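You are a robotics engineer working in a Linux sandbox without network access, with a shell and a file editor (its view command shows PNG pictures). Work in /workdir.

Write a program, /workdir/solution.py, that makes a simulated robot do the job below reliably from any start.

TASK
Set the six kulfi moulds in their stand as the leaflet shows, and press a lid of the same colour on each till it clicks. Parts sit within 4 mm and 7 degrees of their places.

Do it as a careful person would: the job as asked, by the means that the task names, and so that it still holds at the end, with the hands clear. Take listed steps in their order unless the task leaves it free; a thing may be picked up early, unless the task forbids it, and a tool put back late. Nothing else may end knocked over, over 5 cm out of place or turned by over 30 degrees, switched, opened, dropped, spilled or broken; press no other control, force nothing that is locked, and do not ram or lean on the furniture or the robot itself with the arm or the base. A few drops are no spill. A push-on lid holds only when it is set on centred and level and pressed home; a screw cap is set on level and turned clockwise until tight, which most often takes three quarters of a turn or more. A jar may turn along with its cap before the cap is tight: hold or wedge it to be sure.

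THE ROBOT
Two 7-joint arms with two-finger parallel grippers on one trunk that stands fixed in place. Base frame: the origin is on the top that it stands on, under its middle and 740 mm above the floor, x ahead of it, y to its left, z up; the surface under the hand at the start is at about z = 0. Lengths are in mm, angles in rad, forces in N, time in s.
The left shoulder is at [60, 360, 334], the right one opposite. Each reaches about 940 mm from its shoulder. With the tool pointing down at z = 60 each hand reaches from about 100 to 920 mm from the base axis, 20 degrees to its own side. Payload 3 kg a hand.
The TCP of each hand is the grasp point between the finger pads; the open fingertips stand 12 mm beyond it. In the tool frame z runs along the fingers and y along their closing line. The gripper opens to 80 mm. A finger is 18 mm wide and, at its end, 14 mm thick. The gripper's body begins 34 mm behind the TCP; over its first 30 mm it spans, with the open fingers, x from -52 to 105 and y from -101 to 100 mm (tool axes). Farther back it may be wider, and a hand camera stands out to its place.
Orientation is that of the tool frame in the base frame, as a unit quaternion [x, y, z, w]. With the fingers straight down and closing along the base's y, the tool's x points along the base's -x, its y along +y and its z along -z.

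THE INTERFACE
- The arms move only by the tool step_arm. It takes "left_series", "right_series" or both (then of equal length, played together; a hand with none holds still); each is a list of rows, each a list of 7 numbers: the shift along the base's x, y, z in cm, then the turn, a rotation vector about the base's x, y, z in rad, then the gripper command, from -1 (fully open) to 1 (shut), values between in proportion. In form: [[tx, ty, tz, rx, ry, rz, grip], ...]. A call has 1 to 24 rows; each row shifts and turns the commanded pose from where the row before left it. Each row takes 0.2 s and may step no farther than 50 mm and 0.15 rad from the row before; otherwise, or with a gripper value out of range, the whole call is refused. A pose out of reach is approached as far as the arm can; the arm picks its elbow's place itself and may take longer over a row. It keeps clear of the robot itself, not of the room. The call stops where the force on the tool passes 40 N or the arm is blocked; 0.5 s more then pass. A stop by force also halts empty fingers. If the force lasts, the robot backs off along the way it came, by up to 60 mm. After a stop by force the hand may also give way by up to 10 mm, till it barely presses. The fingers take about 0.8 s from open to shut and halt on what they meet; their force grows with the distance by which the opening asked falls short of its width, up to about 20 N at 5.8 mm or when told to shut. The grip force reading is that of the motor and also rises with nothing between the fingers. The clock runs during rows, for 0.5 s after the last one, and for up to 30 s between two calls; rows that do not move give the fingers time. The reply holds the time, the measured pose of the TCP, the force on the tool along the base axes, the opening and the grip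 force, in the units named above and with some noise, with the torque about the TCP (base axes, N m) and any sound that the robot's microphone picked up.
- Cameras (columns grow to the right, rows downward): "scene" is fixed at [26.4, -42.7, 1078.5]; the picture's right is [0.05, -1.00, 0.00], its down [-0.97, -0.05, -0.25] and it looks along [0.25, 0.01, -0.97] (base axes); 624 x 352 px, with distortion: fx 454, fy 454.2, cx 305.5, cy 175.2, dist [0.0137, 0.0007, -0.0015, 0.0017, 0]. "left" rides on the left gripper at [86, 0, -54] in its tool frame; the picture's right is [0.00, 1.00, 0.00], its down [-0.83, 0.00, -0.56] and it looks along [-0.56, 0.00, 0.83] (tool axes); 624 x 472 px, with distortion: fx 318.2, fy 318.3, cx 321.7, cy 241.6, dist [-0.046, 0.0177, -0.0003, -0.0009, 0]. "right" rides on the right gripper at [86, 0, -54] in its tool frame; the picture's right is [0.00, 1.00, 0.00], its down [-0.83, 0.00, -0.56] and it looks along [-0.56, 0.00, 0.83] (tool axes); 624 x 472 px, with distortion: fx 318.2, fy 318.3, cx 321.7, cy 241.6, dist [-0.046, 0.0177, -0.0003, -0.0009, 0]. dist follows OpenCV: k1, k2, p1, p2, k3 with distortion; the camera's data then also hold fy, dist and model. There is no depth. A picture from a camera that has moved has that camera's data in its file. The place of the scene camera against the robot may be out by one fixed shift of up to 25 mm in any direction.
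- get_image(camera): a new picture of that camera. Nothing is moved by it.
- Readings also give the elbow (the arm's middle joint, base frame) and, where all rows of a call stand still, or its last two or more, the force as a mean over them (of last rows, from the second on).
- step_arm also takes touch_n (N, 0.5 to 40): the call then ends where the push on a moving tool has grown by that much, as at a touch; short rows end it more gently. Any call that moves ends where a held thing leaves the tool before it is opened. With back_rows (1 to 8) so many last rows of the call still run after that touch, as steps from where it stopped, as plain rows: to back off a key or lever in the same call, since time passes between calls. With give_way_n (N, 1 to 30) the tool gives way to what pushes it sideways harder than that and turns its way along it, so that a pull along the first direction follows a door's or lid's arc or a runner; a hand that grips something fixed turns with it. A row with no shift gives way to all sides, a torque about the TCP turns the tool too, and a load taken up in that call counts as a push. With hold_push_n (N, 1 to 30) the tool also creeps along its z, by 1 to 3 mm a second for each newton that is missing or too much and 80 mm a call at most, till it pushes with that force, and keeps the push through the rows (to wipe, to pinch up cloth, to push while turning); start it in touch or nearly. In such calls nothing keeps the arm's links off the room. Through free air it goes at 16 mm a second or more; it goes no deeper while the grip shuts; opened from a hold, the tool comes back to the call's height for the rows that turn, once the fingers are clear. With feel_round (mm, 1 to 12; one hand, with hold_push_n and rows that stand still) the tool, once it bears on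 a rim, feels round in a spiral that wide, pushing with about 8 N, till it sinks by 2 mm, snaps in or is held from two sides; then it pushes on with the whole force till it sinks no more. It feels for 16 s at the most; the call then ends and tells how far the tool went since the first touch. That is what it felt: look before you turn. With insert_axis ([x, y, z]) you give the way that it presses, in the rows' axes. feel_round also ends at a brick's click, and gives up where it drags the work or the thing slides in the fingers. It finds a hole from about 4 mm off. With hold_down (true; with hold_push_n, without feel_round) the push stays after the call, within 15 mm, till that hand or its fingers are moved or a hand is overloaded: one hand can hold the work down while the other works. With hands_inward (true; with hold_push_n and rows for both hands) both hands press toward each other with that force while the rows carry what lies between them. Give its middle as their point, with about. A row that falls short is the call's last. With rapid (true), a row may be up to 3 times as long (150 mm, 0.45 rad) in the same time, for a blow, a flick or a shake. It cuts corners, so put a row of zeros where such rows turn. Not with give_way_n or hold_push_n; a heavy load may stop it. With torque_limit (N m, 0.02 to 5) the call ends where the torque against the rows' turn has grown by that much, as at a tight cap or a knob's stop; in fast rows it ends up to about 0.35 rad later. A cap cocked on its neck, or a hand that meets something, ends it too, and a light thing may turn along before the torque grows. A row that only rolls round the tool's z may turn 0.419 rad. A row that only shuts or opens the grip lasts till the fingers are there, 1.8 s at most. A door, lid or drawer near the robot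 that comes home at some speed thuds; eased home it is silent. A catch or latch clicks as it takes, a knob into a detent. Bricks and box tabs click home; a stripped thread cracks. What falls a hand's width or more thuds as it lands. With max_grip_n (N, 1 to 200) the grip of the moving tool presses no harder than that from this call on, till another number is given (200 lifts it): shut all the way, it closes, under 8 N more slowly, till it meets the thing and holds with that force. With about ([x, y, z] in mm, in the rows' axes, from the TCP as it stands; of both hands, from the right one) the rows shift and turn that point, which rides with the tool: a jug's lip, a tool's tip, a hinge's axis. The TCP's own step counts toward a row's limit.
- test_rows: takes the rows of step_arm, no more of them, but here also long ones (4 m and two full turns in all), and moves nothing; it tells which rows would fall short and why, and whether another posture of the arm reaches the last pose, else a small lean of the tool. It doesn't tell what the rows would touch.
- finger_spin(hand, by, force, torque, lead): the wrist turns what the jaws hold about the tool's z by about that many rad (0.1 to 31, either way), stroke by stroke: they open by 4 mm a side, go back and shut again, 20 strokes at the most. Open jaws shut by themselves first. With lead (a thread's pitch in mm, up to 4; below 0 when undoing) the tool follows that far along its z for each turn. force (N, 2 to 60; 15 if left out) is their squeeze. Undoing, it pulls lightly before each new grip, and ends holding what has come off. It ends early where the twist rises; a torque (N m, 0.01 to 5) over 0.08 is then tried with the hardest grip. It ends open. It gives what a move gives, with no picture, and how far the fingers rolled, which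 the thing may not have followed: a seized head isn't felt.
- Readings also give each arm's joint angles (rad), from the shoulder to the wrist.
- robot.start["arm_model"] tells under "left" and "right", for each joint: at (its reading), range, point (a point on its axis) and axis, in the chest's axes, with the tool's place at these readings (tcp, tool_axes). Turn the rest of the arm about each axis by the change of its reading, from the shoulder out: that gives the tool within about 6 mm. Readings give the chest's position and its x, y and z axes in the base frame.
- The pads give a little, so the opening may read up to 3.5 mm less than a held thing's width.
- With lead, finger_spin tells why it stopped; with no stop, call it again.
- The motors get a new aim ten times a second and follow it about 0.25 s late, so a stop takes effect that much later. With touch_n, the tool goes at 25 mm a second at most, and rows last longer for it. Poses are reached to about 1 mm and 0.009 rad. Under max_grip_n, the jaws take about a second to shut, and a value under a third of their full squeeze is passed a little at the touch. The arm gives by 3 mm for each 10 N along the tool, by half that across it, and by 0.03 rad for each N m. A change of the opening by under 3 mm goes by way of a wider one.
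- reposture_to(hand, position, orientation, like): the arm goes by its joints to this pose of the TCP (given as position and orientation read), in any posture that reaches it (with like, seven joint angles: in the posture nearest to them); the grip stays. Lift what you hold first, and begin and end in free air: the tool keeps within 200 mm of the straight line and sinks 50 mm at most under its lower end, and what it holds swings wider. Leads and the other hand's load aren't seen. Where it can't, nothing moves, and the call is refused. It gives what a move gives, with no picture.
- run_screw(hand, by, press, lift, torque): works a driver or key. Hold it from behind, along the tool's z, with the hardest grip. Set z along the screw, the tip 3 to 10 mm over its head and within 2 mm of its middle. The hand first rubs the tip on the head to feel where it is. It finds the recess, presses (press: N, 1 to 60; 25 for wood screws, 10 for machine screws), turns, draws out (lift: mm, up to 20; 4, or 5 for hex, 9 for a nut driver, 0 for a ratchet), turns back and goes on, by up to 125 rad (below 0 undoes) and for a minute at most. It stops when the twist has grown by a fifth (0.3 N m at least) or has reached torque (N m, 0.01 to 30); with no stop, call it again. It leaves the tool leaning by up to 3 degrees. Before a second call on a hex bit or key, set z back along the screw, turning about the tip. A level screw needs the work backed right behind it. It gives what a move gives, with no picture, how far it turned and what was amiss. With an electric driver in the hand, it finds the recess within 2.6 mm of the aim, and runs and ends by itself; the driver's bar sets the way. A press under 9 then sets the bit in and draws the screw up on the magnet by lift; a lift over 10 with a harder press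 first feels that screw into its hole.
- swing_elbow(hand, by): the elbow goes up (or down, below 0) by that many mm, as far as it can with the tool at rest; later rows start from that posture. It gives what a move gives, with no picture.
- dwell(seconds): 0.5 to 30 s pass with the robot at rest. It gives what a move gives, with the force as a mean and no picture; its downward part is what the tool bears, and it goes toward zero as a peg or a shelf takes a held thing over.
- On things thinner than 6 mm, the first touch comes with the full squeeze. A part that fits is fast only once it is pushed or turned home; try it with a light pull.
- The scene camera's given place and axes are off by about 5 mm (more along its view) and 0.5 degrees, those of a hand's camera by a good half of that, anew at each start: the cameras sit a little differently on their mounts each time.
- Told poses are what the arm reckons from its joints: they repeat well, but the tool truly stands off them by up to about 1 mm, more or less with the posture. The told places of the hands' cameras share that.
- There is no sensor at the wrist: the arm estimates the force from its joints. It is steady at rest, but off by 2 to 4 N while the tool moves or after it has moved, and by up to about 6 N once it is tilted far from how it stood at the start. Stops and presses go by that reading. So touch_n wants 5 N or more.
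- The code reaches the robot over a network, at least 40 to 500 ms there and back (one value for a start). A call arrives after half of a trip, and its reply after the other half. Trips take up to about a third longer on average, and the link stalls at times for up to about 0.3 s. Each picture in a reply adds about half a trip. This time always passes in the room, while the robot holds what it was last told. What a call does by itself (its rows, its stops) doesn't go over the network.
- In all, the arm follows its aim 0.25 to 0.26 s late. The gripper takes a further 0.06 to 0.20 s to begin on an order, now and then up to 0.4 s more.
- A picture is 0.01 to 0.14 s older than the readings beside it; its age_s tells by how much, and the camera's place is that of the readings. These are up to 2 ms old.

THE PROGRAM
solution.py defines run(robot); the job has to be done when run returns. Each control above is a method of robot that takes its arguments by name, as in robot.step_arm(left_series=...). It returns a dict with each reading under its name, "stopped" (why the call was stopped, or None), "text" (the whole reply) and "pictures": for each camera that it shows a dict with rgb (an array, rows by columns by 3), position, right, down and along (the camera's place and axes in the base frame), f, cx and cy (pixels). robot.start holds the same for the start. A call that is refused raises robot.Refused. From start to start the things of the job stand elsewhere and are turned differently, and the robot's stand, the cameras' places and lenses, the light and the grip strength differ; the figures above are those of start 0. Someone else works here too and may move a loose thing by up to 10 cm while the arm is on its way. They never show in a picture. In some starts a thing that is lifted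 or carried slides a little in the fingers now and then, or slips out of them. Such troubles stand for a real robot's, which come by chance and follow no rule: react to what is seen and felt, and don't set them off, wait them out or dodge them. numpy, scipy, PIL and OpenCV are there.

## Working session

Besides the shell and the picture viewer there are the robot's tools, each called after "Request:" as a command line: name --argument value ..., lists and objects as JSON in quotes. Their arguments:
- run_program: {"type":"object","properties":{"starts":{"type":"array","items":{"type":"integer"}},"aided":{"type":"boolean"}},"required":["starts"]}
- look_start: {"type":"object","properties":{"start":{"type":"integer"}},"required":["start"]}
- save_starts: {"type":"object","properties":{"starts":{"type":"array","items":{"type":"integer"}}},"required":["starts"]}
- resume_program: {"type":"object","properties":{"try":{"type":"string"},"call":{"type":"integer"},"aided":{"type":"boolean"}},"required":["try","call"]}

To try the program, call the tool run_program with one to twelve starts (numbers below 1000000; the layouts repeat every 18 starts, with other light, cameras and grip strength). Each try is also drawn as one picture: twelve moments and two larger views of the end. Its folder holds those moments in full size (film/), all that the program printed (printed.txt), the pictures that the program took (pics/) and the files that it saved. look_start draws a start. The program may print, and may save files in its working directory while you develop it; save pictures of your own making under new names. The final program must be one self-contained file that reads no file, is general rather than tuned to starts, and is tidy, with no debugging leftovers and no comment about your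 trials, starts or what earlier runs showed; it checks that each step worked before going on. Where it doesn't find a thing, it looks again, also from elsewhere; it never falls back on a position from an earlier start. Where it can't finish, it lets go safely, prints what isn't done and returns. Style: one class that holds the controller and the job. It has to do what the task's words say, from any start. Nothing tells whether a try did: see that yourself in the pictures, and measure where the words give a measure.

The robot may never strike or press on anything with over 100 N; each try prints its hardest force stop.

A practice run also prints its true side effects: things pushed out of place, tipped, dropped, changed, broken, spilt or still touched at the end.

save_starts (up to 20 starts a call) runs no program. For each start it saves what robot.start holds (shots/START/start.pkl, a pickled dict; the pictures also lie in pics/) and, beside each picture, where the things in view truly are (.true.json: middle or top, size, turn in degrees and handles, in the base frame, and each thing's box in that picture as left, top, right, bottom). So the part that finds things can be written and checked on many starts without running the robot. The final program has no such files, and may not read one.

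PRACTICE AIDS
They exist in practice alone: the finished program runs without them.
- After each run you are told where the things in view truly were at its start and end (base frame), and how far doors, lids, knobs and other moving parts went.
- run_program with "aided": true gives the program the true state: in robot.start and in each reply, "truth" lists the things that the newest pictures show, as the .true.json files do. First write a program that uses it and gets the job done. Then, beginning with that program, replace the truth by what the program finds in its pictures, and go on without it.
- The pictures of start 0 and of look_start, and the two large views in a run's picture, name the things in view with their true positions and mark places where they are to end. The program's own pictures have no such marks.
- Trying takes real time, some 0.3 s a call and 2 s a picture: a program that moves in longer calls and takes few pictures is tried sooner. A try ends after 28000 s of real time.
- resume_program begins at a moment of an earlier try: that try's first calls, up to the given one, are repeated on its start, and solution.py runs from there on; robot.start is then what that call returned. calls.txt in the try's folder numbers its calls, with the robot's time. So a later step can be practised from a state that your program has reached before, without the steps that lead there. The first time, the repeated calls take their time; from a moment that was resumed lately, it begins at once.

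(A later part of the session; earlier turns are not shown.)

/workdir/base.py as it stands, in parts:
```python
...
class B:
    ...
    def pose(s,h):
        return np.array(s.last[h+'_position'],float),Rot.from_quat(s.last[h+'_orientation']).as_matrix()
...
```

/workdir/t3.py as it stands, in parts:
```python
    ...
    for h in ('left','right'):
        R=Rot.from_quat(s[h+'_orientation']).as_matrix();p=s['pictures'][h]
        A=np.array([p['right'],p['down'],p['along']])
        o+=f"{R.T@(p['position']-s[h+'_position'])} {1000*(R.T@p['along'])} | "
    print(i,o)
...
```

View /workdir/v/a.png

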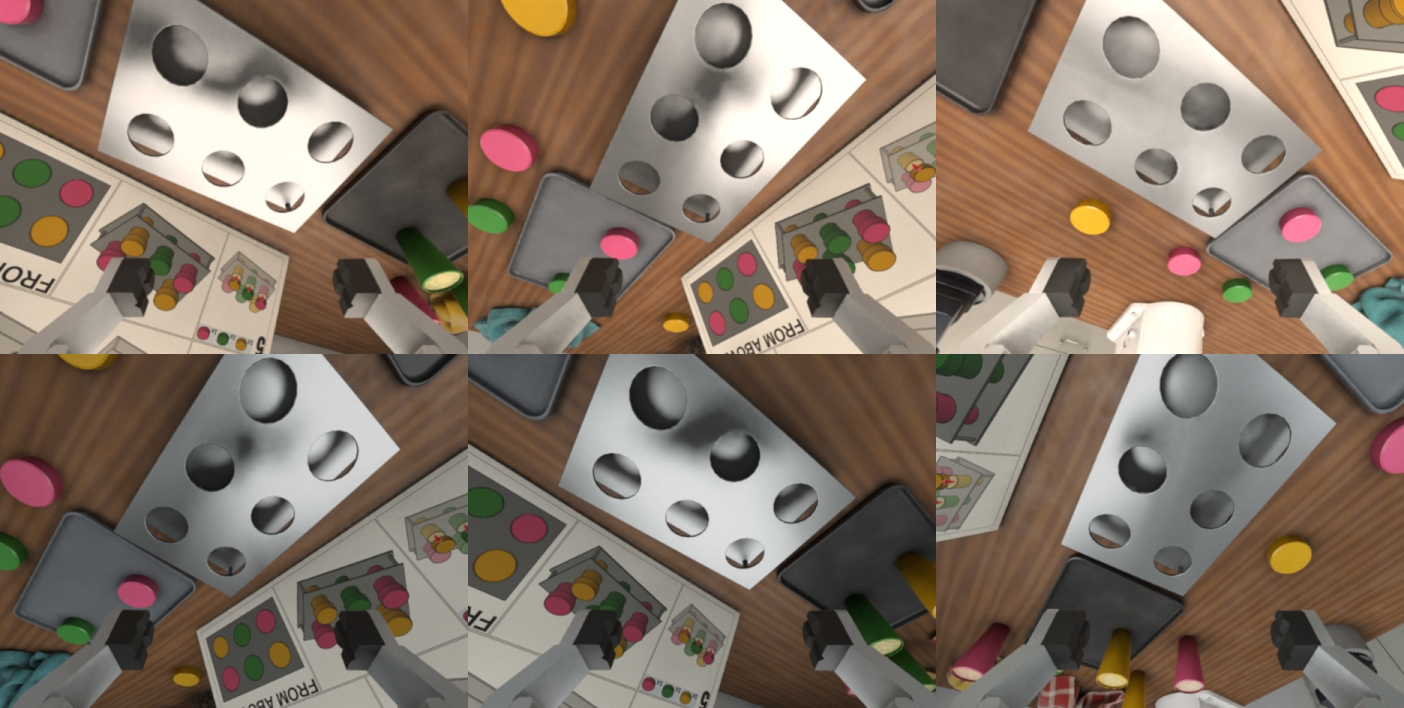

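```bash
cd /workdir; cat > src/a_head.py <<'E'
"""Set six kulfi moulds in their stand as the leaflet shows and press their lids on."""
import itertools
from types import SimpleNamespace as Record

import cv2
import numpy as np
from scipy import ndimage
from scipy.optimize import least_squares
from scipy.spatial.transform import Rotation

HANDS = ("left", "right")
UP = np.array([0.0, 0.0, 1.0])

# The set, in mm. A part's origin is the middle of its top, and its z runs up its axis.
HUES = {"yellow": 44.0, "green": 118.0, "pink": 340.0}
STAND_HALF, STAND_TOP, PLATE = (112.0, 74.0), 46.0, 2.0
HOLE_RADIUS = 20.7
HOLES = [(u, v) for v in (36.0, -36.0) for u in (72.0, 0.0, -72.0)]
PROFILE = {"mould": ((22.0, 0.0), (22.5, -1.0), (15.0, -78.0)),
           "lid": ((24.0, 0.0), (25.5, -1.5), (25.5, -16.5))}
HEIGHT = {"mould": 78.0, "lid": 16.5}
RADIUS = {"mould": 22.5, "lid": 25.5}
MOUTH, FILLING = (20.8, 0.0), (20.5, -4.0)
SEATED_RIM, SEATED_LID = 85.0, 90.5
TRAY_HALF, TRAY_FLOOR, TRAY_RIM = (125.0, 90.0), 4.0, 13.0


class KulfiJob:
    """The controller of both arms, their cameras, and the job itself."""

E
cat > src/c_cam.py <<'E'
    # ------------------------------------------------------------------ cameras

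    def set_up_camera(self, hand):
        """Take a hand camera's mount and white balance from the start's picture."""
        picture = self.robot.start["pictures"][hand]
        tcp, tool = self.pose(hand)
        axes = np.array([picture["right"], picture["down"], picture["along"]], float)
        rgb = np.asarray(picture["rgb"], np.float32).reshape(-1, 3)[::7]
        rgb = rgb[(rgb.max(1) < 245) & (rgb.min(1) > 50)]
        gain = np.ones(3, np.float32)
        for spread in (0.3, 0.15):
            shown = rgb * gain
            grey = rgb[np.ptp(shown, axis=1) < spread * shown.max(1)]
            if len(grey) > 200:
                gain = 1 / np.median(grey / grey.mean(1, keepdims=True), axis=0)
        return Record(place=tool.T @ (picture["position"] - tcp), gain=gain, error=np.zeros(6),
                      axes=Rotation.from_matrix(axes @ tool).as_matrix())

    def make_view(self, hand, picture, tcp, gap):
        """A picture with the tool's pose, its colours in balance and the fingers masked."""
        mount = self.mounts[hand]
        axes = np.array([picture["right"], picture["down"], picture["along"]], float)
        raw = np.asarray(picture["rgb"], np.float32) / 255
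        clipped = np.clip((raw.min(2, keepdims=True) - 0.85) / 0.13, 0, 1)
        rgb = raw * (mount.gain * (1 - clipped) + clipped)
        red, green, blue = np.moveaxis(rgb, 2, 0)
        view = Record(hand=hand, tcp=np.array(tcp, float), lens=picture, rgb=rgb,
                      tool=Rotation.from_matrix(axes.T @ mount.axes).as_matrix(),
                      tones=np.dstack([(red + green + blue) / 3, red - green, green - blue]),
                      clear=np.ones(rgb.shape[:2], np.uint8))
        for side in (1, -1):
            corners = [(x * wide, side * (gap / 2 + y), z) for x in (-1, 1)
                       for wide, y, z in ((10, -2, 13), (10, 16, 13), (10, -2, -9), (14, 2, -40), (14, 32, -40))]
            self.blank(view, view.clear, view.tcp + np.array(corners) @ view.tool.T)
        return view

    def eye(self, view, error=None):
        """The camera's place and its axes (as rows) for a view."""
        mount = self.mounts[view.hand]
        error = mount.error if error is None else error
        tool = view.tool @ Rotation.from_rotvec(error[3:]).as_matrix()
        return view.tcp + view.tool @ (mount.place + error[:3]), mount.axes @ tool.T

    def project(self, view, points, error=None):
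        """Pixels of points in the base frame; what lies outside the lens's field lands far off."""
        origin, axes = self.eye(view, error)
        x, y, depth = np.moveaxis((np.asarray(points, float) - origin) @ axes.T, -1, 0)
        depth = np.maximum(depth, np.hypot(x, y) / 6 + 1e-6)
        x, y = x / depth, y / depth
        lens = view.lens
        k1, k2, p1, p2, k3 = lens.get("dist", np.zeros(5))
        r2 = np.minimum(x * x + y * y, 2.0)
        scale = 1 + r2 * (k1 + r2 * (k2 + r2 * k3))
        u = x * scale + 2 * p1 * x * y + p2 * (r2 + 2 * x * x)
        v = y * scale + 2 * p2 * x * y + p1 * (r2 + 2 * y * y)
        return np.stack([lens["f"] * u + lens["cx"], lens.get("fy", lens["f"]) * v + lens["cy"]], -1)

    def blank(self, view, mask, points):
        """Clear the outline of a convex body in a picture's mask."""
        hull = cv2.convexHull(self.project(view, points).astype(np.float32))
        cv2.fillConvexPoly(mask, np.round(hull).astype(np.int32), 0)

    @staticmethod
    def sample(image, pixels):
        """The image at pixel places given in an array of one or two dimensions; 0 outside it."""
        places = np.asarray(pixels, np.float32)
        grid = places if places.ndim == 3 else places[None]
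        values = cv2.remap(image, grid[..., 0], grid[..., 1], cv2.INTER_LINEAR)
        return values if places.ndim == 3 else values[0]

    @staticmethod
    def hue_and_saturation(rgb):
        hsv = cv2.cvtColor(np.asarray(rgb, np.float32).reshape(1, -1, 3), cv2.COLOR_RGB2HSV)
        hsv = hsv.reshape(np.shape(rgb))
        return hsv[..., 0], hsv[..., 1]

    # ------------------------------------------------------------------ edge models

    @staticmethod
    def turn(yaw):
        c, s = np.cos(yaw), np.sin(yaw)
        return np.array([[c, -s, 0.0], [s, c, 0.0], [0.0, 0.0, 1.0]])

    @staticmethod
    def ring(radius, z, count=60):
        """Points of a level circle, and its outward directions."""
        angle = np.arange(count) * 2 * np.pi / count
        outward = np.stack([np.cos(angle), np.sin(angle), np.zeros(count)], 1)
        return radius * outward + z * UP, outward

    @staticmethod
    def rectangle(half, z, corner=3.0, step=5.0):
        """Points along the sides of a level rectangle, and its outward directions."""
        points, outward = [], []
        for k, sign in itertools.product((0, 1), (1, -1)):
            normal, along = sign * np.eye(3)[k], np.eye(3)[1 - k]
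            span = half[1 - k] - corner
            for t in np.linspace(-span, span, int(2 * span / step)):
                points.append(half[k] * normal + t * along + z * UP)
                outward.append(normal)
        return np.array(points), np.array(outward)

    def stand_edges(self, eye=None):
        """The top plate's edges with their tangents; its lower edges too where the eye sees them."""
        circle, outward = self.ring(HOLE_RADIUS, 0, 32)
        pieces = [self.rectangle(STAND_HALF, 0)] + [(circle + (u, v, 0), -outward) for u, v in HOLES]
        points, outward = (np.vstack(column) for column in zip(*pieces))
        if eye is not None:
            shown = np.sum(outward * (eye - points), 1) > 0.2 * eye[2]
            points, outward = np.vstack([points, points[shown] - PLATE * UP]), np.vstack([outward, outward[shown]])
        return points, np.cross(UP, outward)

    def tray_edges(self, eye=None):
        points, outward = self.rectangle(TRAY_HALF, 0, corner=18.0)
        return points, np.cross(UP, outward)

    def part_edges(self, kind, eye, lowest=-np.inf):
        """A part's outline and the edge of its top face, as seen from the eye in the part's frame."""
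        profile = PROFILE[kind]
        rings = [self.ring(radius, z) for radius, z in profile]
        outward = rings[0][1]
        around = np.cross(UP, outward)
        facing = [np.full(len(outward), eye[2])]
        for (r0, z0), (r1, z1), (points, _) in zip(profile, profile[1:], rings):
            facing.append(np.sum(((z0 - z1) * outward + (r1 - r0) * UP) * (eye - points), 1))
        facing.append(np.full(len(outward), profile[-1][1] - eye[2]))
        pieces = []
        for k, (points, _) in enumerate(rings):
            shown = (facing[k] > 0) != (facing[k + 1] > 0)
            if kind == "lid" and k == 0:
                shown |= facing[0] > 0
            pieces.append((points[shown], around[shown]))
        wall, (top, foot) = facing[2], (rings[1][0], rings[2][0])
        for i in np.flatnonzero((wall > 0) != np.roll(wall > 0, -1)):
            j = (i + 1) % len(wall)
            share = wall[i] / (wall[i] - wall[j])
            a, b = (ends[i] + share * (ends[j] - ends[i]) for ends in (top, foot))
            steps = np.arange(2.0, np.linalg.norm(b - a) - 1, 3.0)[:, None]
            along = (b - a) / np.linalg.norm(b - a)
            pieces.append((a + steps * along, np.tile(along, (len(steps), 1))))
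        if kind == "mould" and eye[2] > 0:
            mouth, filling = self.ring(*MOUTH)[0], self.ring(*FILLING)[0]
            far = np.sum(outward * (eye - mouth), 1) < 0
            pieces.append((np.where(far[:, None], filling, mouth), around))
        points, tangents = (np.vstack(column) for column in zip(*pieces))
        return points[points[:, 2] > lowest], tangents[points[:, 2] > lowest]

    # ------------------------------------------------------------------ finding and fitting models

    def edge_lines(self, view, points, tangents, reach):
        """The strength of colour edges along lines across a model's edges."""
        pixels = self.project(view, points)
        along = self.project(view, points + 0.1 * tangents) - pixels
        along /= np.linalg.norm(along, axis=1, keepdims=True) + 1e-9
        normals = along[:, ::-1] * (1, -1)
        offsets = np.arange(-np.ceil(reach) - 3, np.ceil(reach) + 3.1, 0.25)
        lines = pixels[:, None] + offsets[:, None] * normals[:, None]
        tones = sum(self.sample(view.tones, lines + shift * along[:, None]) for shift in (-1, 0, 1)) / 3
        slope = ndimage.gaussian_filter1d(tones, 2.0, axis=1, order=1, mode="nearest") * 4
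        strength = np.linalg.norm(slope, axis=2)
        clear = ndimage.minimum_filter1d(self.sample(view.clear, lines), 17, axis=1) > 0
        return Record(pixels=pixels, normals=normals, offsets=offsets, strength=strength * clear, clear=clear)

    @staticmethod
    def nearest_edges(lines, expected, window):
        """For each line the offset of the best edge near the expected one, and how far to trust it."""
        strength, rows = lines.strength, np.arange(len(expected))
        peak = (strength > np.roll(strength, 1, 1)) & (strength >= np.roll(strength, -1, 1))
        peak[:, [0, -1]] = False
        score = peak * strength * np.exp(-0.5 * ((lines.offsets - expected[:, None]) / window) ** 2)
        best = np.clip(score.argmax(1), 1, strength.shape[1] - 2)
        a, b, c = (strength[rows, best + k] for k in (-1, 0, 1))
        found = lines.offsets[best] + 0.25 * np.clip(0.5 * (c - a) / (2 * b - a - c + 1e-9), -1, 1)
        trust = b * b / (b * b + 0.02 ** 2) * (np.abs(found - expected) < 2.5 * window) * (score.max(1) > 0)
        return found, trust

    def fit(self, view, edges, place, guess, span):
        """Fit an edge model's pose: search a grid within span of the guess, then refine.

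        place(values) gives the model's origin and axes, edges(eye) its edges in its own frame.
        """
        guess, span = np.array(guess, float), np.array(span, float)
        values = guess.copy()
        for stage in range(4):
            origin, axes = place(values)
            local, tangents = edges(axes.T @ (self.eye(view)[0] - origin))
            pixels = self.project(view, origin + local @ axes.T)
            moved = [place(values + step) for step in np.diag(span) * 0.01]
            motion = np.stack([(self.project(view, o + local @ a.T) - pixels) * 100 for o, a in moved], 2)
            reach = min(np.abs(motion).sum(2).max(), 40.0) if stage == 0 else 3.0
            lines = self.edge_lines(view, origin + local @ axes.T, tangents @ axes.T, reach)
            seen = lines.clear[:, len(lines.offsets) // 2]
            if seen.sum() < 12:
                return Record(values=guess, support=0.0, seen=0.0, place=place(guess))
            jacobian = np.einsum("ni,nik->nk", lines.normals, motion)
            change = self.grid_search(lines, jacobian, seen) if stage == 0 else np.zeros(len(span))
            for window in ((1.5, 1.0) if stage < 2 else (1.0, 0.7)):
                found, trust = self.nearest_edges(lines, jacobian @ change, window)
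                for _ in range(3):
                    weight = trust / (1 + ((found - jacobian @ change) / (0.5 * window)) ** 2)
                    weighted = jacobian.T * weight
                    change = np.linalg.solve(weighted @ jacobian + np.eye(len(span)),
                                             weighted @ found - (values - guess) / span)
            values = values + change * span
        close = trust * (np.abs(found - jacobian @ change) < 1.0)
        return Record(values=values, place=place(values), support=close[seen].mean(), seen=seen.mean(),
                      local=local, normals=lines.normals, weight=weight,
                      pixels=lines.pixels + found[:, None] * lines.normals)

    @staticmethod
    def grid_search(lines, jacobian, seen):
        """The change, within plus or minus one for each value, that puts most of a model on edges."""
        sway = np.sqrt(np.mean(jacobian[seen] ** 2, 0))
        step = max(0.7, (np.prod(2 * sway + 1) / 6000) ** (1 / len(sway)))
        axes = [np.linspace(-1, 1, 2 * int(round(s / step)) + 1) if s > step / 2 else [0.0] for s in sway]
        grid = np.array(list(itertools.product(*axes)))
        votes = ndimage.gaussian_filter1d(lines.strength / (lines.strength + 0.03), 2 * step, axis=1)
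        index = np.round((grid @ jacobian.T - lines.offsets[0]) * 4).astype(int)
        score = votes[np.arange(len(votes)), np.clip(index, 0, votes.shape[1] - 1)].mean(1)
        return grid[np.argmax(score * (1 - 0.02 * np.sum(grid ** 2, 1)))]

    def top_view(self, view, z, step):
        """The directions of a picture's edges, laid out on the level plane at height z."""
        origin = self.eye(view)[0]
        reach = 1.6 * (origin[2] - z) + 60
        x = np.arange(max(origin[0] - reach, TABLE[0]), min(origin[0] + reach, TABLE[1]), step)
        y = np.arange(max(origin[1] - reach, TABLE[2]), min(origin[1] + reach, TABLE[3]), step)
        points = np.stack(np.broadcast_arrays(x[:, None], y[None], z), -1)
        pixels = self.project(view, points)
        blur = max(0.3, 0.4 * step * view.lens["f"] / (origin[2] - z))
        tones = cv2.GaussianBlur(self.sample(cv2.GaussianBlur(view.tones, (0, 0), blur), pixels), (0, 0), 0.7)
        clear = cv2.erode(self.sample(view.clear, pixels), np.ones((5, 5), np.uint8))
        dx, dy = np.gradient(tones, axis=(0, 1))
        energy = np.sum(dx * dx + dy * dy, 2)
        scale = clear / (energy + 0.025 ** 2)
        return Record(x=x, y=y, step=step, field=(np.sum(dx * dx - dy * dy, 2) * scale, np.sum(2 * dx * dy, 2) * scale))

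    @staticmethod
    def match(top, points, tangents):
        """How well level edges fit a top view, for every place of their origin."""
        half = int(np.abs(points[:, :2]).max() / top.step) + 2
        rows, columns = (np.round(points[:, :2] / top.step).astype(int) + half).T
        pattern = (tangents[:, 1] ** 2 - tangents[:, 0] ** 2, -2 * tangents[:, 0] * tangents[:, 1])
        score = 0
        for field, weights in zip(top.field, pattern):
            kernel = np.zeros((2 * half + 1,) * 2, np.float32)
            np.add.at(kernel, (rows, columns), weights / len(points))
            score = score + cv2.filter2D(field.astype(np.float32), -1, kernel, borderType=cv2.BORDER_CONSTANT)
        return score

    def level_place(self, values):
        """The pose of something level, from its x, y, z and yaw."""
        return np.array(values[:3]), self.turn(values[3])

    def find_level(self, view, edges, z):
        """Search a whole picture for a level model that looks the same after half a turn."""
        top, (points, tangents) = self.top_view(view, z, 3.0), edges()
        peaks = []
        for yaw in np.radians(np.arange(0, 180, 2.5)):
            score = self.match(top, points @ self.turn(yaw).T, tangents @ self.turn(yaw).T)
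            i, j = np.unravel_index(score.argmax(), score.shape)
            peaks.append((score[i, j], top.x[i], top.y[j], z, yaw))
        return self.fit(view, edges, self.level_place, max(peaks)[1:], (5, 5, 3, 0.03))

    def adjust_mount(self, hand, fits):
        """Find the camera's true seat from views of the stand at several turns of the wrist."""
        def misfit(values):
            origin, axes = self.level_place((*values[:2], STAND_TOP, values[2]))
            errors = [np.sqrt(fit.weight) * np.sum(fit.normals * (
                self.project(view, origin + fit.local @ axes.T, values[3:]) - fit.pixels), 1) for view, fit in fits]
            return np.concatenate(errors + [values[3:] / (1.0, 1.0, 1.0, 0.001, 0.001, 0.001)])

        x, y, _, yaw = fits[0][1].values
        best = least_squares(misfit, [x, y, yaw, *self.mounts[hand].error],
                             x_scale=[1, 1, 0.01, 1, 1, 1, 0.003, 0.003, 0.003])
        self.mounts[hand].error = best.x[3:]
        return best.x[:3], np.sqrt(np.mean(best.fun ** 2))

E
sed -i 's/^TRAY_HALF.*/&\nTABLE = (100.0, 740.0, -700.0, 700.0)/' src/a_head.py
cat > off.py <<'E'
import pickle,glob,types,numpy as np,cv2,time
from scipy.spatial.transform import Rotation
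np.set_printoptions(precision=2,suppress=True,linewidth=200)
src=''.join(open(f).read() for f in sorted(glob.glob('/workdir/src/*.py')))
M=types.ModuleType('sol'); exec(compile(src,'sol','exec'),M.__dict__); open('/tmp/sol.py','w').write(src)
def job(start):
    s=pickle.load(open(f'/workdir/shots/{start}/start.pkl','rb')) if isinstance(start,int) else start
    r=types.SimpleNamespace(start=s)
    if '__init__' in M.KulfiJob.__dict__: return M.KulfiJob(r)
    j=M.KulfiJob(); j.robot=r
    j.pose=lambda h:(np.array(s[h+'_position']),Rotation.from_quat(s[h+'_orientation']).as_matrix())
    j.mounts={h:j.set_up_camera(h) for h in M.HANDS}
    return j
def survey(i):
    j=job(i); D=pickle.load(open(glob.glob(f'/workdir/runs/*_start{i}/survey.pkl')[0],'rb'))
    V={k:j.make_view(d['hand'],d['pic'],d['pose'][0],80) for k,d in D.items()}
    T={}
    for d in D.values():
        for t in d['truth']: T[(t['name'],round(t['centre'][0]/8),round(t['centre'][1]/8))]=t
    return j,V,list(T.values()),D
def draw(j,view,fits,k=2,crop=None):
    im=cv2.resize((np.clip(view.rgb,0,1)*255).astype(np.uint8),None,fx=k,fy=k,interpolation=cv2.INTER_CUBIC)
    for f in fits:
        if not hasattr(f,'local'): continue
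        o,a=f.place
        for p,w in zip(j.project(view,o+f.local@a.T),f.weight):
            cv2.circle(im,tuple(np.round((p+.5)*k-.5).astype(int)),1,(0,255,255) if w>.3 else (255,0,0),-1)
    if crop is not None:
        c=((crop[0]+.5)*k).astype(int); r=crop[1]*k; im=np.pad(im,((r,r),(r,r),(0,0))); im=im[c[1]:c[1]+2*r,c[0]:c[0]+2*r]
    return im[...,::-1]
def calib(j,V,st):
    out={}
    for h in M.HANDS:
        g=list(st)
        for it in range(3):
            fits=[(V[k],j.fit(V[k],j.stand_edges,j.level_place,g,(6,6,4,.03) if it==0 else (2,2,1,.01))) for k in V if k.startswith(h[0].upper()+'c')]
            p,res=j.adjust_mount(h,fits); g=[*p[:2],46,p[2]]
        out[h]=(p,res,fits)
    return out
E
cat > t5.py <<'E'
from off import *
for i in range(9):
    j,V,T,D=survey(i)
    t=[t for t in T if t['name']=='kulfi stand'][0]
    t0=time.time(); f=j.find_level(V['L3'],j.stand_edges,46.); dt=time.time()-t0
    print(i,t['centre'],t['yaw'],'found',f.values[:3],np.degrees(f.values[3]).round(1),round(f.support,2),round(dt,2),j.mounts['left'].gain)
    o=calib(j,V,f.values)
    for h,(p,res,fits) in o.items():
        e=j.mounts[h].error
        print('   ',h,p[:2]-t['centre'][:2],round(res,2),'err',e[:3],e[3:]*1000,[round(float(f.support),2) for v,f in fits],*[f.values[:3]-[*p[:2],46] for v,f in fits])
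    if i==4: cv2.imwrite('v/a.png',draw(j,fits[1][0],[fits[1][1]],3)[:1000,200:1700])
E
python3 t5.py
```

```text
0 [319.0, 2.0, 23.0] 47.0 found [315.95   0.9   47.14] 46.7 0.98 1.35 [1.08 1.01 0.92]
    left [ 0.39 -0.84] 0.25 err [-2.13 -0.07 -0.46] [ 0.37 -1.37 -0.07] [0.91, 0.88, 0.84] [ 0.01 -0.08  0.04] [ 0.08  0.13 -0.13] [-0.11 -0.08  0.05]
    right [-0.21 -0.62] 0.29 err [-1.4   1.03 -5.31] [-1.12 -1.01 -0.08] [0.91, 0.89, 0.86] [ 0.07 -0.03 -0.27] [ 0.02 -0.03 -0.01] [ 0.02 -0.04  0.17]
1 [389.0, 16.0, 23.0] -91.0 found [389.1   14.37  40.19] 89.3 0.98 1.12 [0.96 1.   1.04]
    left [-0.7   0.04] 0.27 err [ 3.45  1.21 -4.72] [-0.17  0.41 -0.12] [0.9, 0.92, 0.91] [ 0.01 -0.05  0.05] [ 0.03  0.06 -0.1 ] [-0.05 -0.04 -0.07]
    right [-0.83 -0.09] 0.43 err [ 2.33 -3.3   5.03] [1.9  0.42 0.18] [0.9, 0.89, 0.89] [-0.01  0.26 -0.25] [ 0.44 -0.18 -0.42] [-0.16 -0.15  0.59]
2 [365.0, -44.0, 23.0] -85.0 found [365.37 -42.16  49.1 ] 95.2 0.97 1.23 [0.99 0.99 1.03]
    left [ 0.54 -0.09] 0.27 err [-0.89 -2.67  3.43] [-0.07 -1.07  0.25] [0.9, 0.89, 0.85] [-0.03 -0.14  0.14] [ 0.13  0.15 -0.11] [-0.12 -0.02 -0.08]
    right [0.63 0.06] 0.3 err [ 3.11  2.26 -2.59] [-1.08  0.98 -0.27] [0.91, 0.92, 0.91] [ 0.03 -0.19 -0.08] [-0.19  0.16  0.15] [ 0.15 -0.01  0.04]
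3 [262.0, -57.0, 23.0] -1.0 found [263.93 -59.22  43.31] -1.1 0.96 1.34 [0.99 0.99 1.02]
    left [0.04 0.35] 0.31 err [ 2.88  2.6  -1.56] [-0.08  0.55 -0.24] [0.92, 0.9, 0.87] [-0.19 -0.03  0.16] [ 0.11 -0.04  0.35] [-0.12  0.03 -0.61]
    right [0.96 0.34] 0.24 err [-1.28 -0.49  2.28] [-0.08  1.47  0.05] [0.86, 0.89, 0.9] [ 0.01  0.04 -0.01] [ 0.04 -0.04 -0.01] [-0.04 -0.01  0.12]
4 [392.0, -102.0, 23.0] -87.0 found [ 394.67 -102.9    49.11] 92.4 0.91 1.16 [0.93 1.   1.08]
    left [ 0.56 -0.84] 0.24 err [ 1.45 -1.02  2.59] [0.14 1.09 0.09] [0.87, 0.88, 0.88] [-0.02  0.04  0.09] [-0.04 -0.04 -0.05] [ 0.04 -0.01  0.02]
    right [ 0.11 -1.  ] 0.24 err [0.49 0.13 1.61] [-0.35  1.9  -0.01] [0.88, 0.89, 0.88] [-0.02 -0.   -0.04] [0.03 0.03 0.04] [-0.   -0.04  0.02]
5 [374.0, -117.0, 23.0] -87.0 found [ 376.02 -116.6    51.6 ] 93.1 0.98 1.08 [1.01 1.   0.99]
    left [-0.77 -0.02] 0.29 err [-2.79 -0.64  4.6 ] [-1.54  1.24  0.06] [0.91, 0.91, 0.89] [-0.04 -0.01  0.26] [ 0.03 -0.02 -0.32] [ 0.03 -0.04  0.08]
    right [-0.43  0.55] 0.29 err [-0.82  1.71 -5.85] [ 0.11 -1.74 -0.14] [0.91, 0.9, 0.93] [ 0.    0.01 -0.05] [ 0.03 -0.01 -0.11] [ 0.   -0.01  0.04]
6 [360.0, -100.0, 23.0] -90.0 found [357.38 -99.63  44.67] 90.2 0.91 1.35 [0.96 1.01 1.04]
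    left [0.14 0.02] 0.25 err [-1.32  0.15 -3.66] [-0.58 -0.18 -0.05] [0.89, 0.88, 0.9] [0.02 0.06 0.05] [-0.09 -0.03 -0.07] [ 0.06 -0.04  0.02]
    right [-0.32 -0.23] 0.25 err [ 2.74  0.67 -2.68] [-0.39  0.43 -0.06] [0.92, 0.9, 0.92] [-0.   -0.08 -0.18] [-0.05  0.09  0.16] [ 0.05 -0.05  0.01]
7 [264.0, 11.0, 23.0] 172.0 found [262.53   7.43  48.34] 172.6 0.98 1.34 [0.96 1.01 1.03]
    left [0.17 0.44] 0.26 err [-3.74  3.46  1.41] [-1.06  0.27 -0.3 ] [0.91, 0.92, 0.9] [-0.07 -0.    0.09] [ 0.02 -0.06  0.  ] [ 0.02  0.04 -0.06]
    right [0.37 0.31] 0.3 err [-1.73  0.45  4.66] [-0.91  1.38 -0.12] [0.85, 0.82, 0.83] [-0.17  0.03 -0.12] [0.2  0.08 0.06] [-0.03 -0.16  0.15]
8 [387.0, -6.0, 23.0] -84.0 found [386.13  -5.93  44.01] 96.2 0.97 1.26 [0.93 1.   1.08]
    left [0.14 0.01] 0.22 err [ 0.17  0.07 -1.83] [0.85 0.08 0.01] [0.89, 0.9, 0.89] [-0.    0.08 -0.05] [-0.06 -0.09  0.07] [ 0.06  0.03 -0.  ]
    right [ 0.24 -0.81] 0.27 err [-1.74 -1.02 -1.45] [ 0.03 -0.45  0.07] [0.88, 0.91, 0.88] [-0.12 -0.08  0.04] [0.   0.2  0.13] [ 0.06 -0.14 -0.15]
```

```bash
cd /workdir; sed -i 's|values\[3:\] / (1.0, 1.0, 1.0, 0.001, 0.001, 0.001)|values[3:] / (5.0, 5.0, 5.0, 0.006, 0.006, 0.002)|' src/c_cam.py; python3 t5.py | grep -v found | cut -c1-170
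cat > t6.py <<'E'
from off import *
j,V,T,D=survey(0)
calib(j,V,[319,2,46,np.radians(47)])
pickle.dump({h:j.mounts[h].error for h in M.HANDS},open('err0.pkl','wb'))
def V4(n,h,gap):
    r=pickle.load(open(f'runs/004_start0/{n}.pkl','rb')); p=r['pictures'][h]
    v=j.make_view(h,p,[0,0,0],gap); m=j.mounts[h]
    tcp=p['position']-v.tool@m.place
    return j.make_view(h,p,tcp,gap),r['truth']
ims=[]
for n,h,gap,kind,c in [('a0','left',64,'mould',(318,275,82)),('a0','left',64,'mould',(319,196,82)),('a2','left',64,'mould',(401,275,82)),('f1','left',64,'mould',(295,-75,85)),('g0','right',70,'lid',(365,-253,20.5)),('g1','right',70,'lid',(364,-434,16.5)),('m0','right',70,'lid',(395,30,90.5)),('c0','left',44,'mould',(318,276,188)),('i0','right',50,'lid',(365,-252,133))]:
    v,_=V4(n,h,gap)
    f=j.fit(v,lambda e:j.part_edges(kind,e,-37 if c[2]==85 else -12 if c[2]==90.5 else -99),lambda p:(np.array(p),np.eye(3)),c,(3,3,3))
    print(n,kind,f.values-c,round(f.support,2),round(f.seen,2))
    k=3 if n[0] not in 'ci' else 2
    ims.append(cv2.resize(draw(j,v,[f],4,(j.project(v,np.array(c)-[0,0,10 if kind=='lid' else 25]),225//k)),(500,500),interpolation=cv2.INTER_AREA))
cv2.imwrite('v/a.png',np.vstack([np.hstack(ims[i:i+3]) for i in (0,3,6)]))
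E
python3 t6.py
```

```text
    left [ 0.38 -0.84] 0.23 err [-1.74  0.21 -0.25] [ 1.77 -3.24 -0.34] [0.91, 0.89, 0.84] [ 0.03 -0.07  0.06] [ 0.07  0.12 -0.17] [-0.1  -0.09  0.05]
    right [-0.2  -0.63] 0.24 err [-1.34  0.47 -5.3 ] [-3.53 -1.3   0.04] [0.92, 0.88, 0.88] [ 0.05  0.   -0.22] [ 0.02 -0.04  0.03] [-0.   -0.05  0.19]
    left [-0.69  0.04] 0.21 err [ 3.34  1.24 -4.82] [-0.05  0.99 -0.09] [0.89, 0.93, 0.91] [ 0.   -0.06  0.07] [ 0.03  0.07 -0.08] [-0.04 -0.03 -0.04]
    right [-0.83 -0.1 ] 0.37 err [ 2.76 -2.89  5.27] [ 3.94 -1.67 -0.33] [0.9, 0.88, 0.9] [-0.02  0.23 -0.26] [ 0.43 -0.15 -0.42] [-0.14 -0.12  0.54]
    left [ 0.53 -0.1 ] 0.23 err [-0.32 -2.95  3.76] [-1.16 -3.87  0.1 ] [0.91, 0.92, 0.85] [-0.02 -0.11  0.1 ] [ 0.12  0.12 -0.11] [-0.11 -0.02 -0.09]
    right [0.64 0.05] 0.26 err [ 2.74  1.97 -2.8 ] [-2.34  2.69 -0.33] [0.91, 0.91, 0.91] [ 0.01 -0.16 -0.04] [-0.18  0.15  0.15] [ 0.14 -0.02  0.05]
    left [0.03 0.35] 0.29 err [ 2.82  2.93 -1.61] [ 1.35  0.89 -0.12] [0.92, 0.89, 0.87] [-0.18 -0.02  0.16] [ 0.1  -0.03  0.36] [-0.1   0.03 -0.6 ]
    right [0.94 0.36] 0.22 err [-2.15 -0.71  1.85] [-1.13  5.57  0.09] [0.85, 0.89, 0.9] [ 0.03  0.01 -0.02] [-0.01 -0.02 -0.05] [-0.   -0.    0.11]
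    left [ 0.57 -0.84] 0.22 err [ 1.22 -1.05  2.47] [-0.01  2.23  0.02] [0.86, 0.89, 0.89] [-0.01  0.03  0.08] [-0.04 -0.03 -0.06] [ 0.03 -0.01 -0.01]
    right [ 0.12 -1.02] 0.22 err [-0.39  0.04  1.15] [-0.74  6.07  0.11] [0.89, 0.89, 0.87] [-0.03  0.04 -0.07] [0.06 0.01 0.01] [-0.03 -0.06  0.02]
    left [-0.76  0.02] 0.23 err [-3.36 -1.51  4.29] [-5.55  4.14  0.03] [0.91, 0.92, 0.89] [-0.03 -0.04  0.24] [ 0.04  0.02 -0.32] [-0.01 -0.05 -0.02]
    right [-0.43  0.56] 0.22 err [-0.39  1.9  -5.67] [ 0.88 -3.69 -0.01] [0.92, 0.91, 0.92] [ 0.01  0.   -0.04] [ 0.01 -0.01 -0.05] [ 0.02 -0.01  0.08]
    left [0.14 0.03] 0.22 err [-1.63 -0.11 -3.84] [-1.73  1.31 -0.13] [0.89, 0.89, 0.9] [0.02 0.05 0.05] [-0.09 -0.01 -0.02] [ 0.06 -0.04  0.03]
    right [-0.31 -0.23] 0.23 err [ 2.68  0.58 -2.74] [-0.81  0.73  0.01] [0.92, 0.9, 0.92] [-0.01 -0.07 -0.16] [-0.05  0.09  0.17] [ 0.05 -0.06  0.02]
    left [0.17 0.43] 0.21 err [-4.17  3.41  1.19] [-1.36  2.3  -0.01] [0.91, 0.91, 0.9] [-0.07  0.02  0.07] [ 0.02 -0.07 -0.02] [ 0.03  0.03 -0.06]
    right [0.34 0.32] 0.26 err [-2.33 -0.15  4.35] [-3.58  4.28 -0.29] [0.86, 0.84, 0.84] [-0.14  0.01 -0.17] [0.17 0.13 0.01] [ 0.01 -0.15  0.13]
    left [0.15 0.  ] 0.21 err [ 0.06  0.42 -1.89] [2.37 0.6  0.04] [0.88, 0.9, 0.89] [-0.01  0.07 -0.03] [-0.05 -0.09  0.06] [0.06 0.03 0.02]
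    right [ 0.25 -0.81] 0.26 err [-1.78 -1.13 -1.47] [-0.41 -0.3  -0.04] [0.88, 0.91, 0.88] [-0.12 -0.08  0.04] [0.01 0.2  0.14] [ 0.06 -0.14 -0.14]
a0 mould [-0.37 -0.8   1.68] 0.63 1.0
a0 mould [-2.04  0.24  2.6 ] 0.71 1.0
a2 mould [-1.35  0.24  3.39] 0.61 1.0
f1 mould [-0.6  -0.41  1.68] 0.65 1.0
g0 lid [ 0.67 -0.32  0.04] 0.86 1.0
g1 lid [-1.96  0.2   0.46] 0.81 1.0
m0 lid [ 0.23 -0.07  0.55] 0.93 1.0
c0 mould [ 0.1   0.82 -0.9 ] 0.58 0.7
i0 lid [-0.21 -0.29  0.84] 0.86 0.58
```

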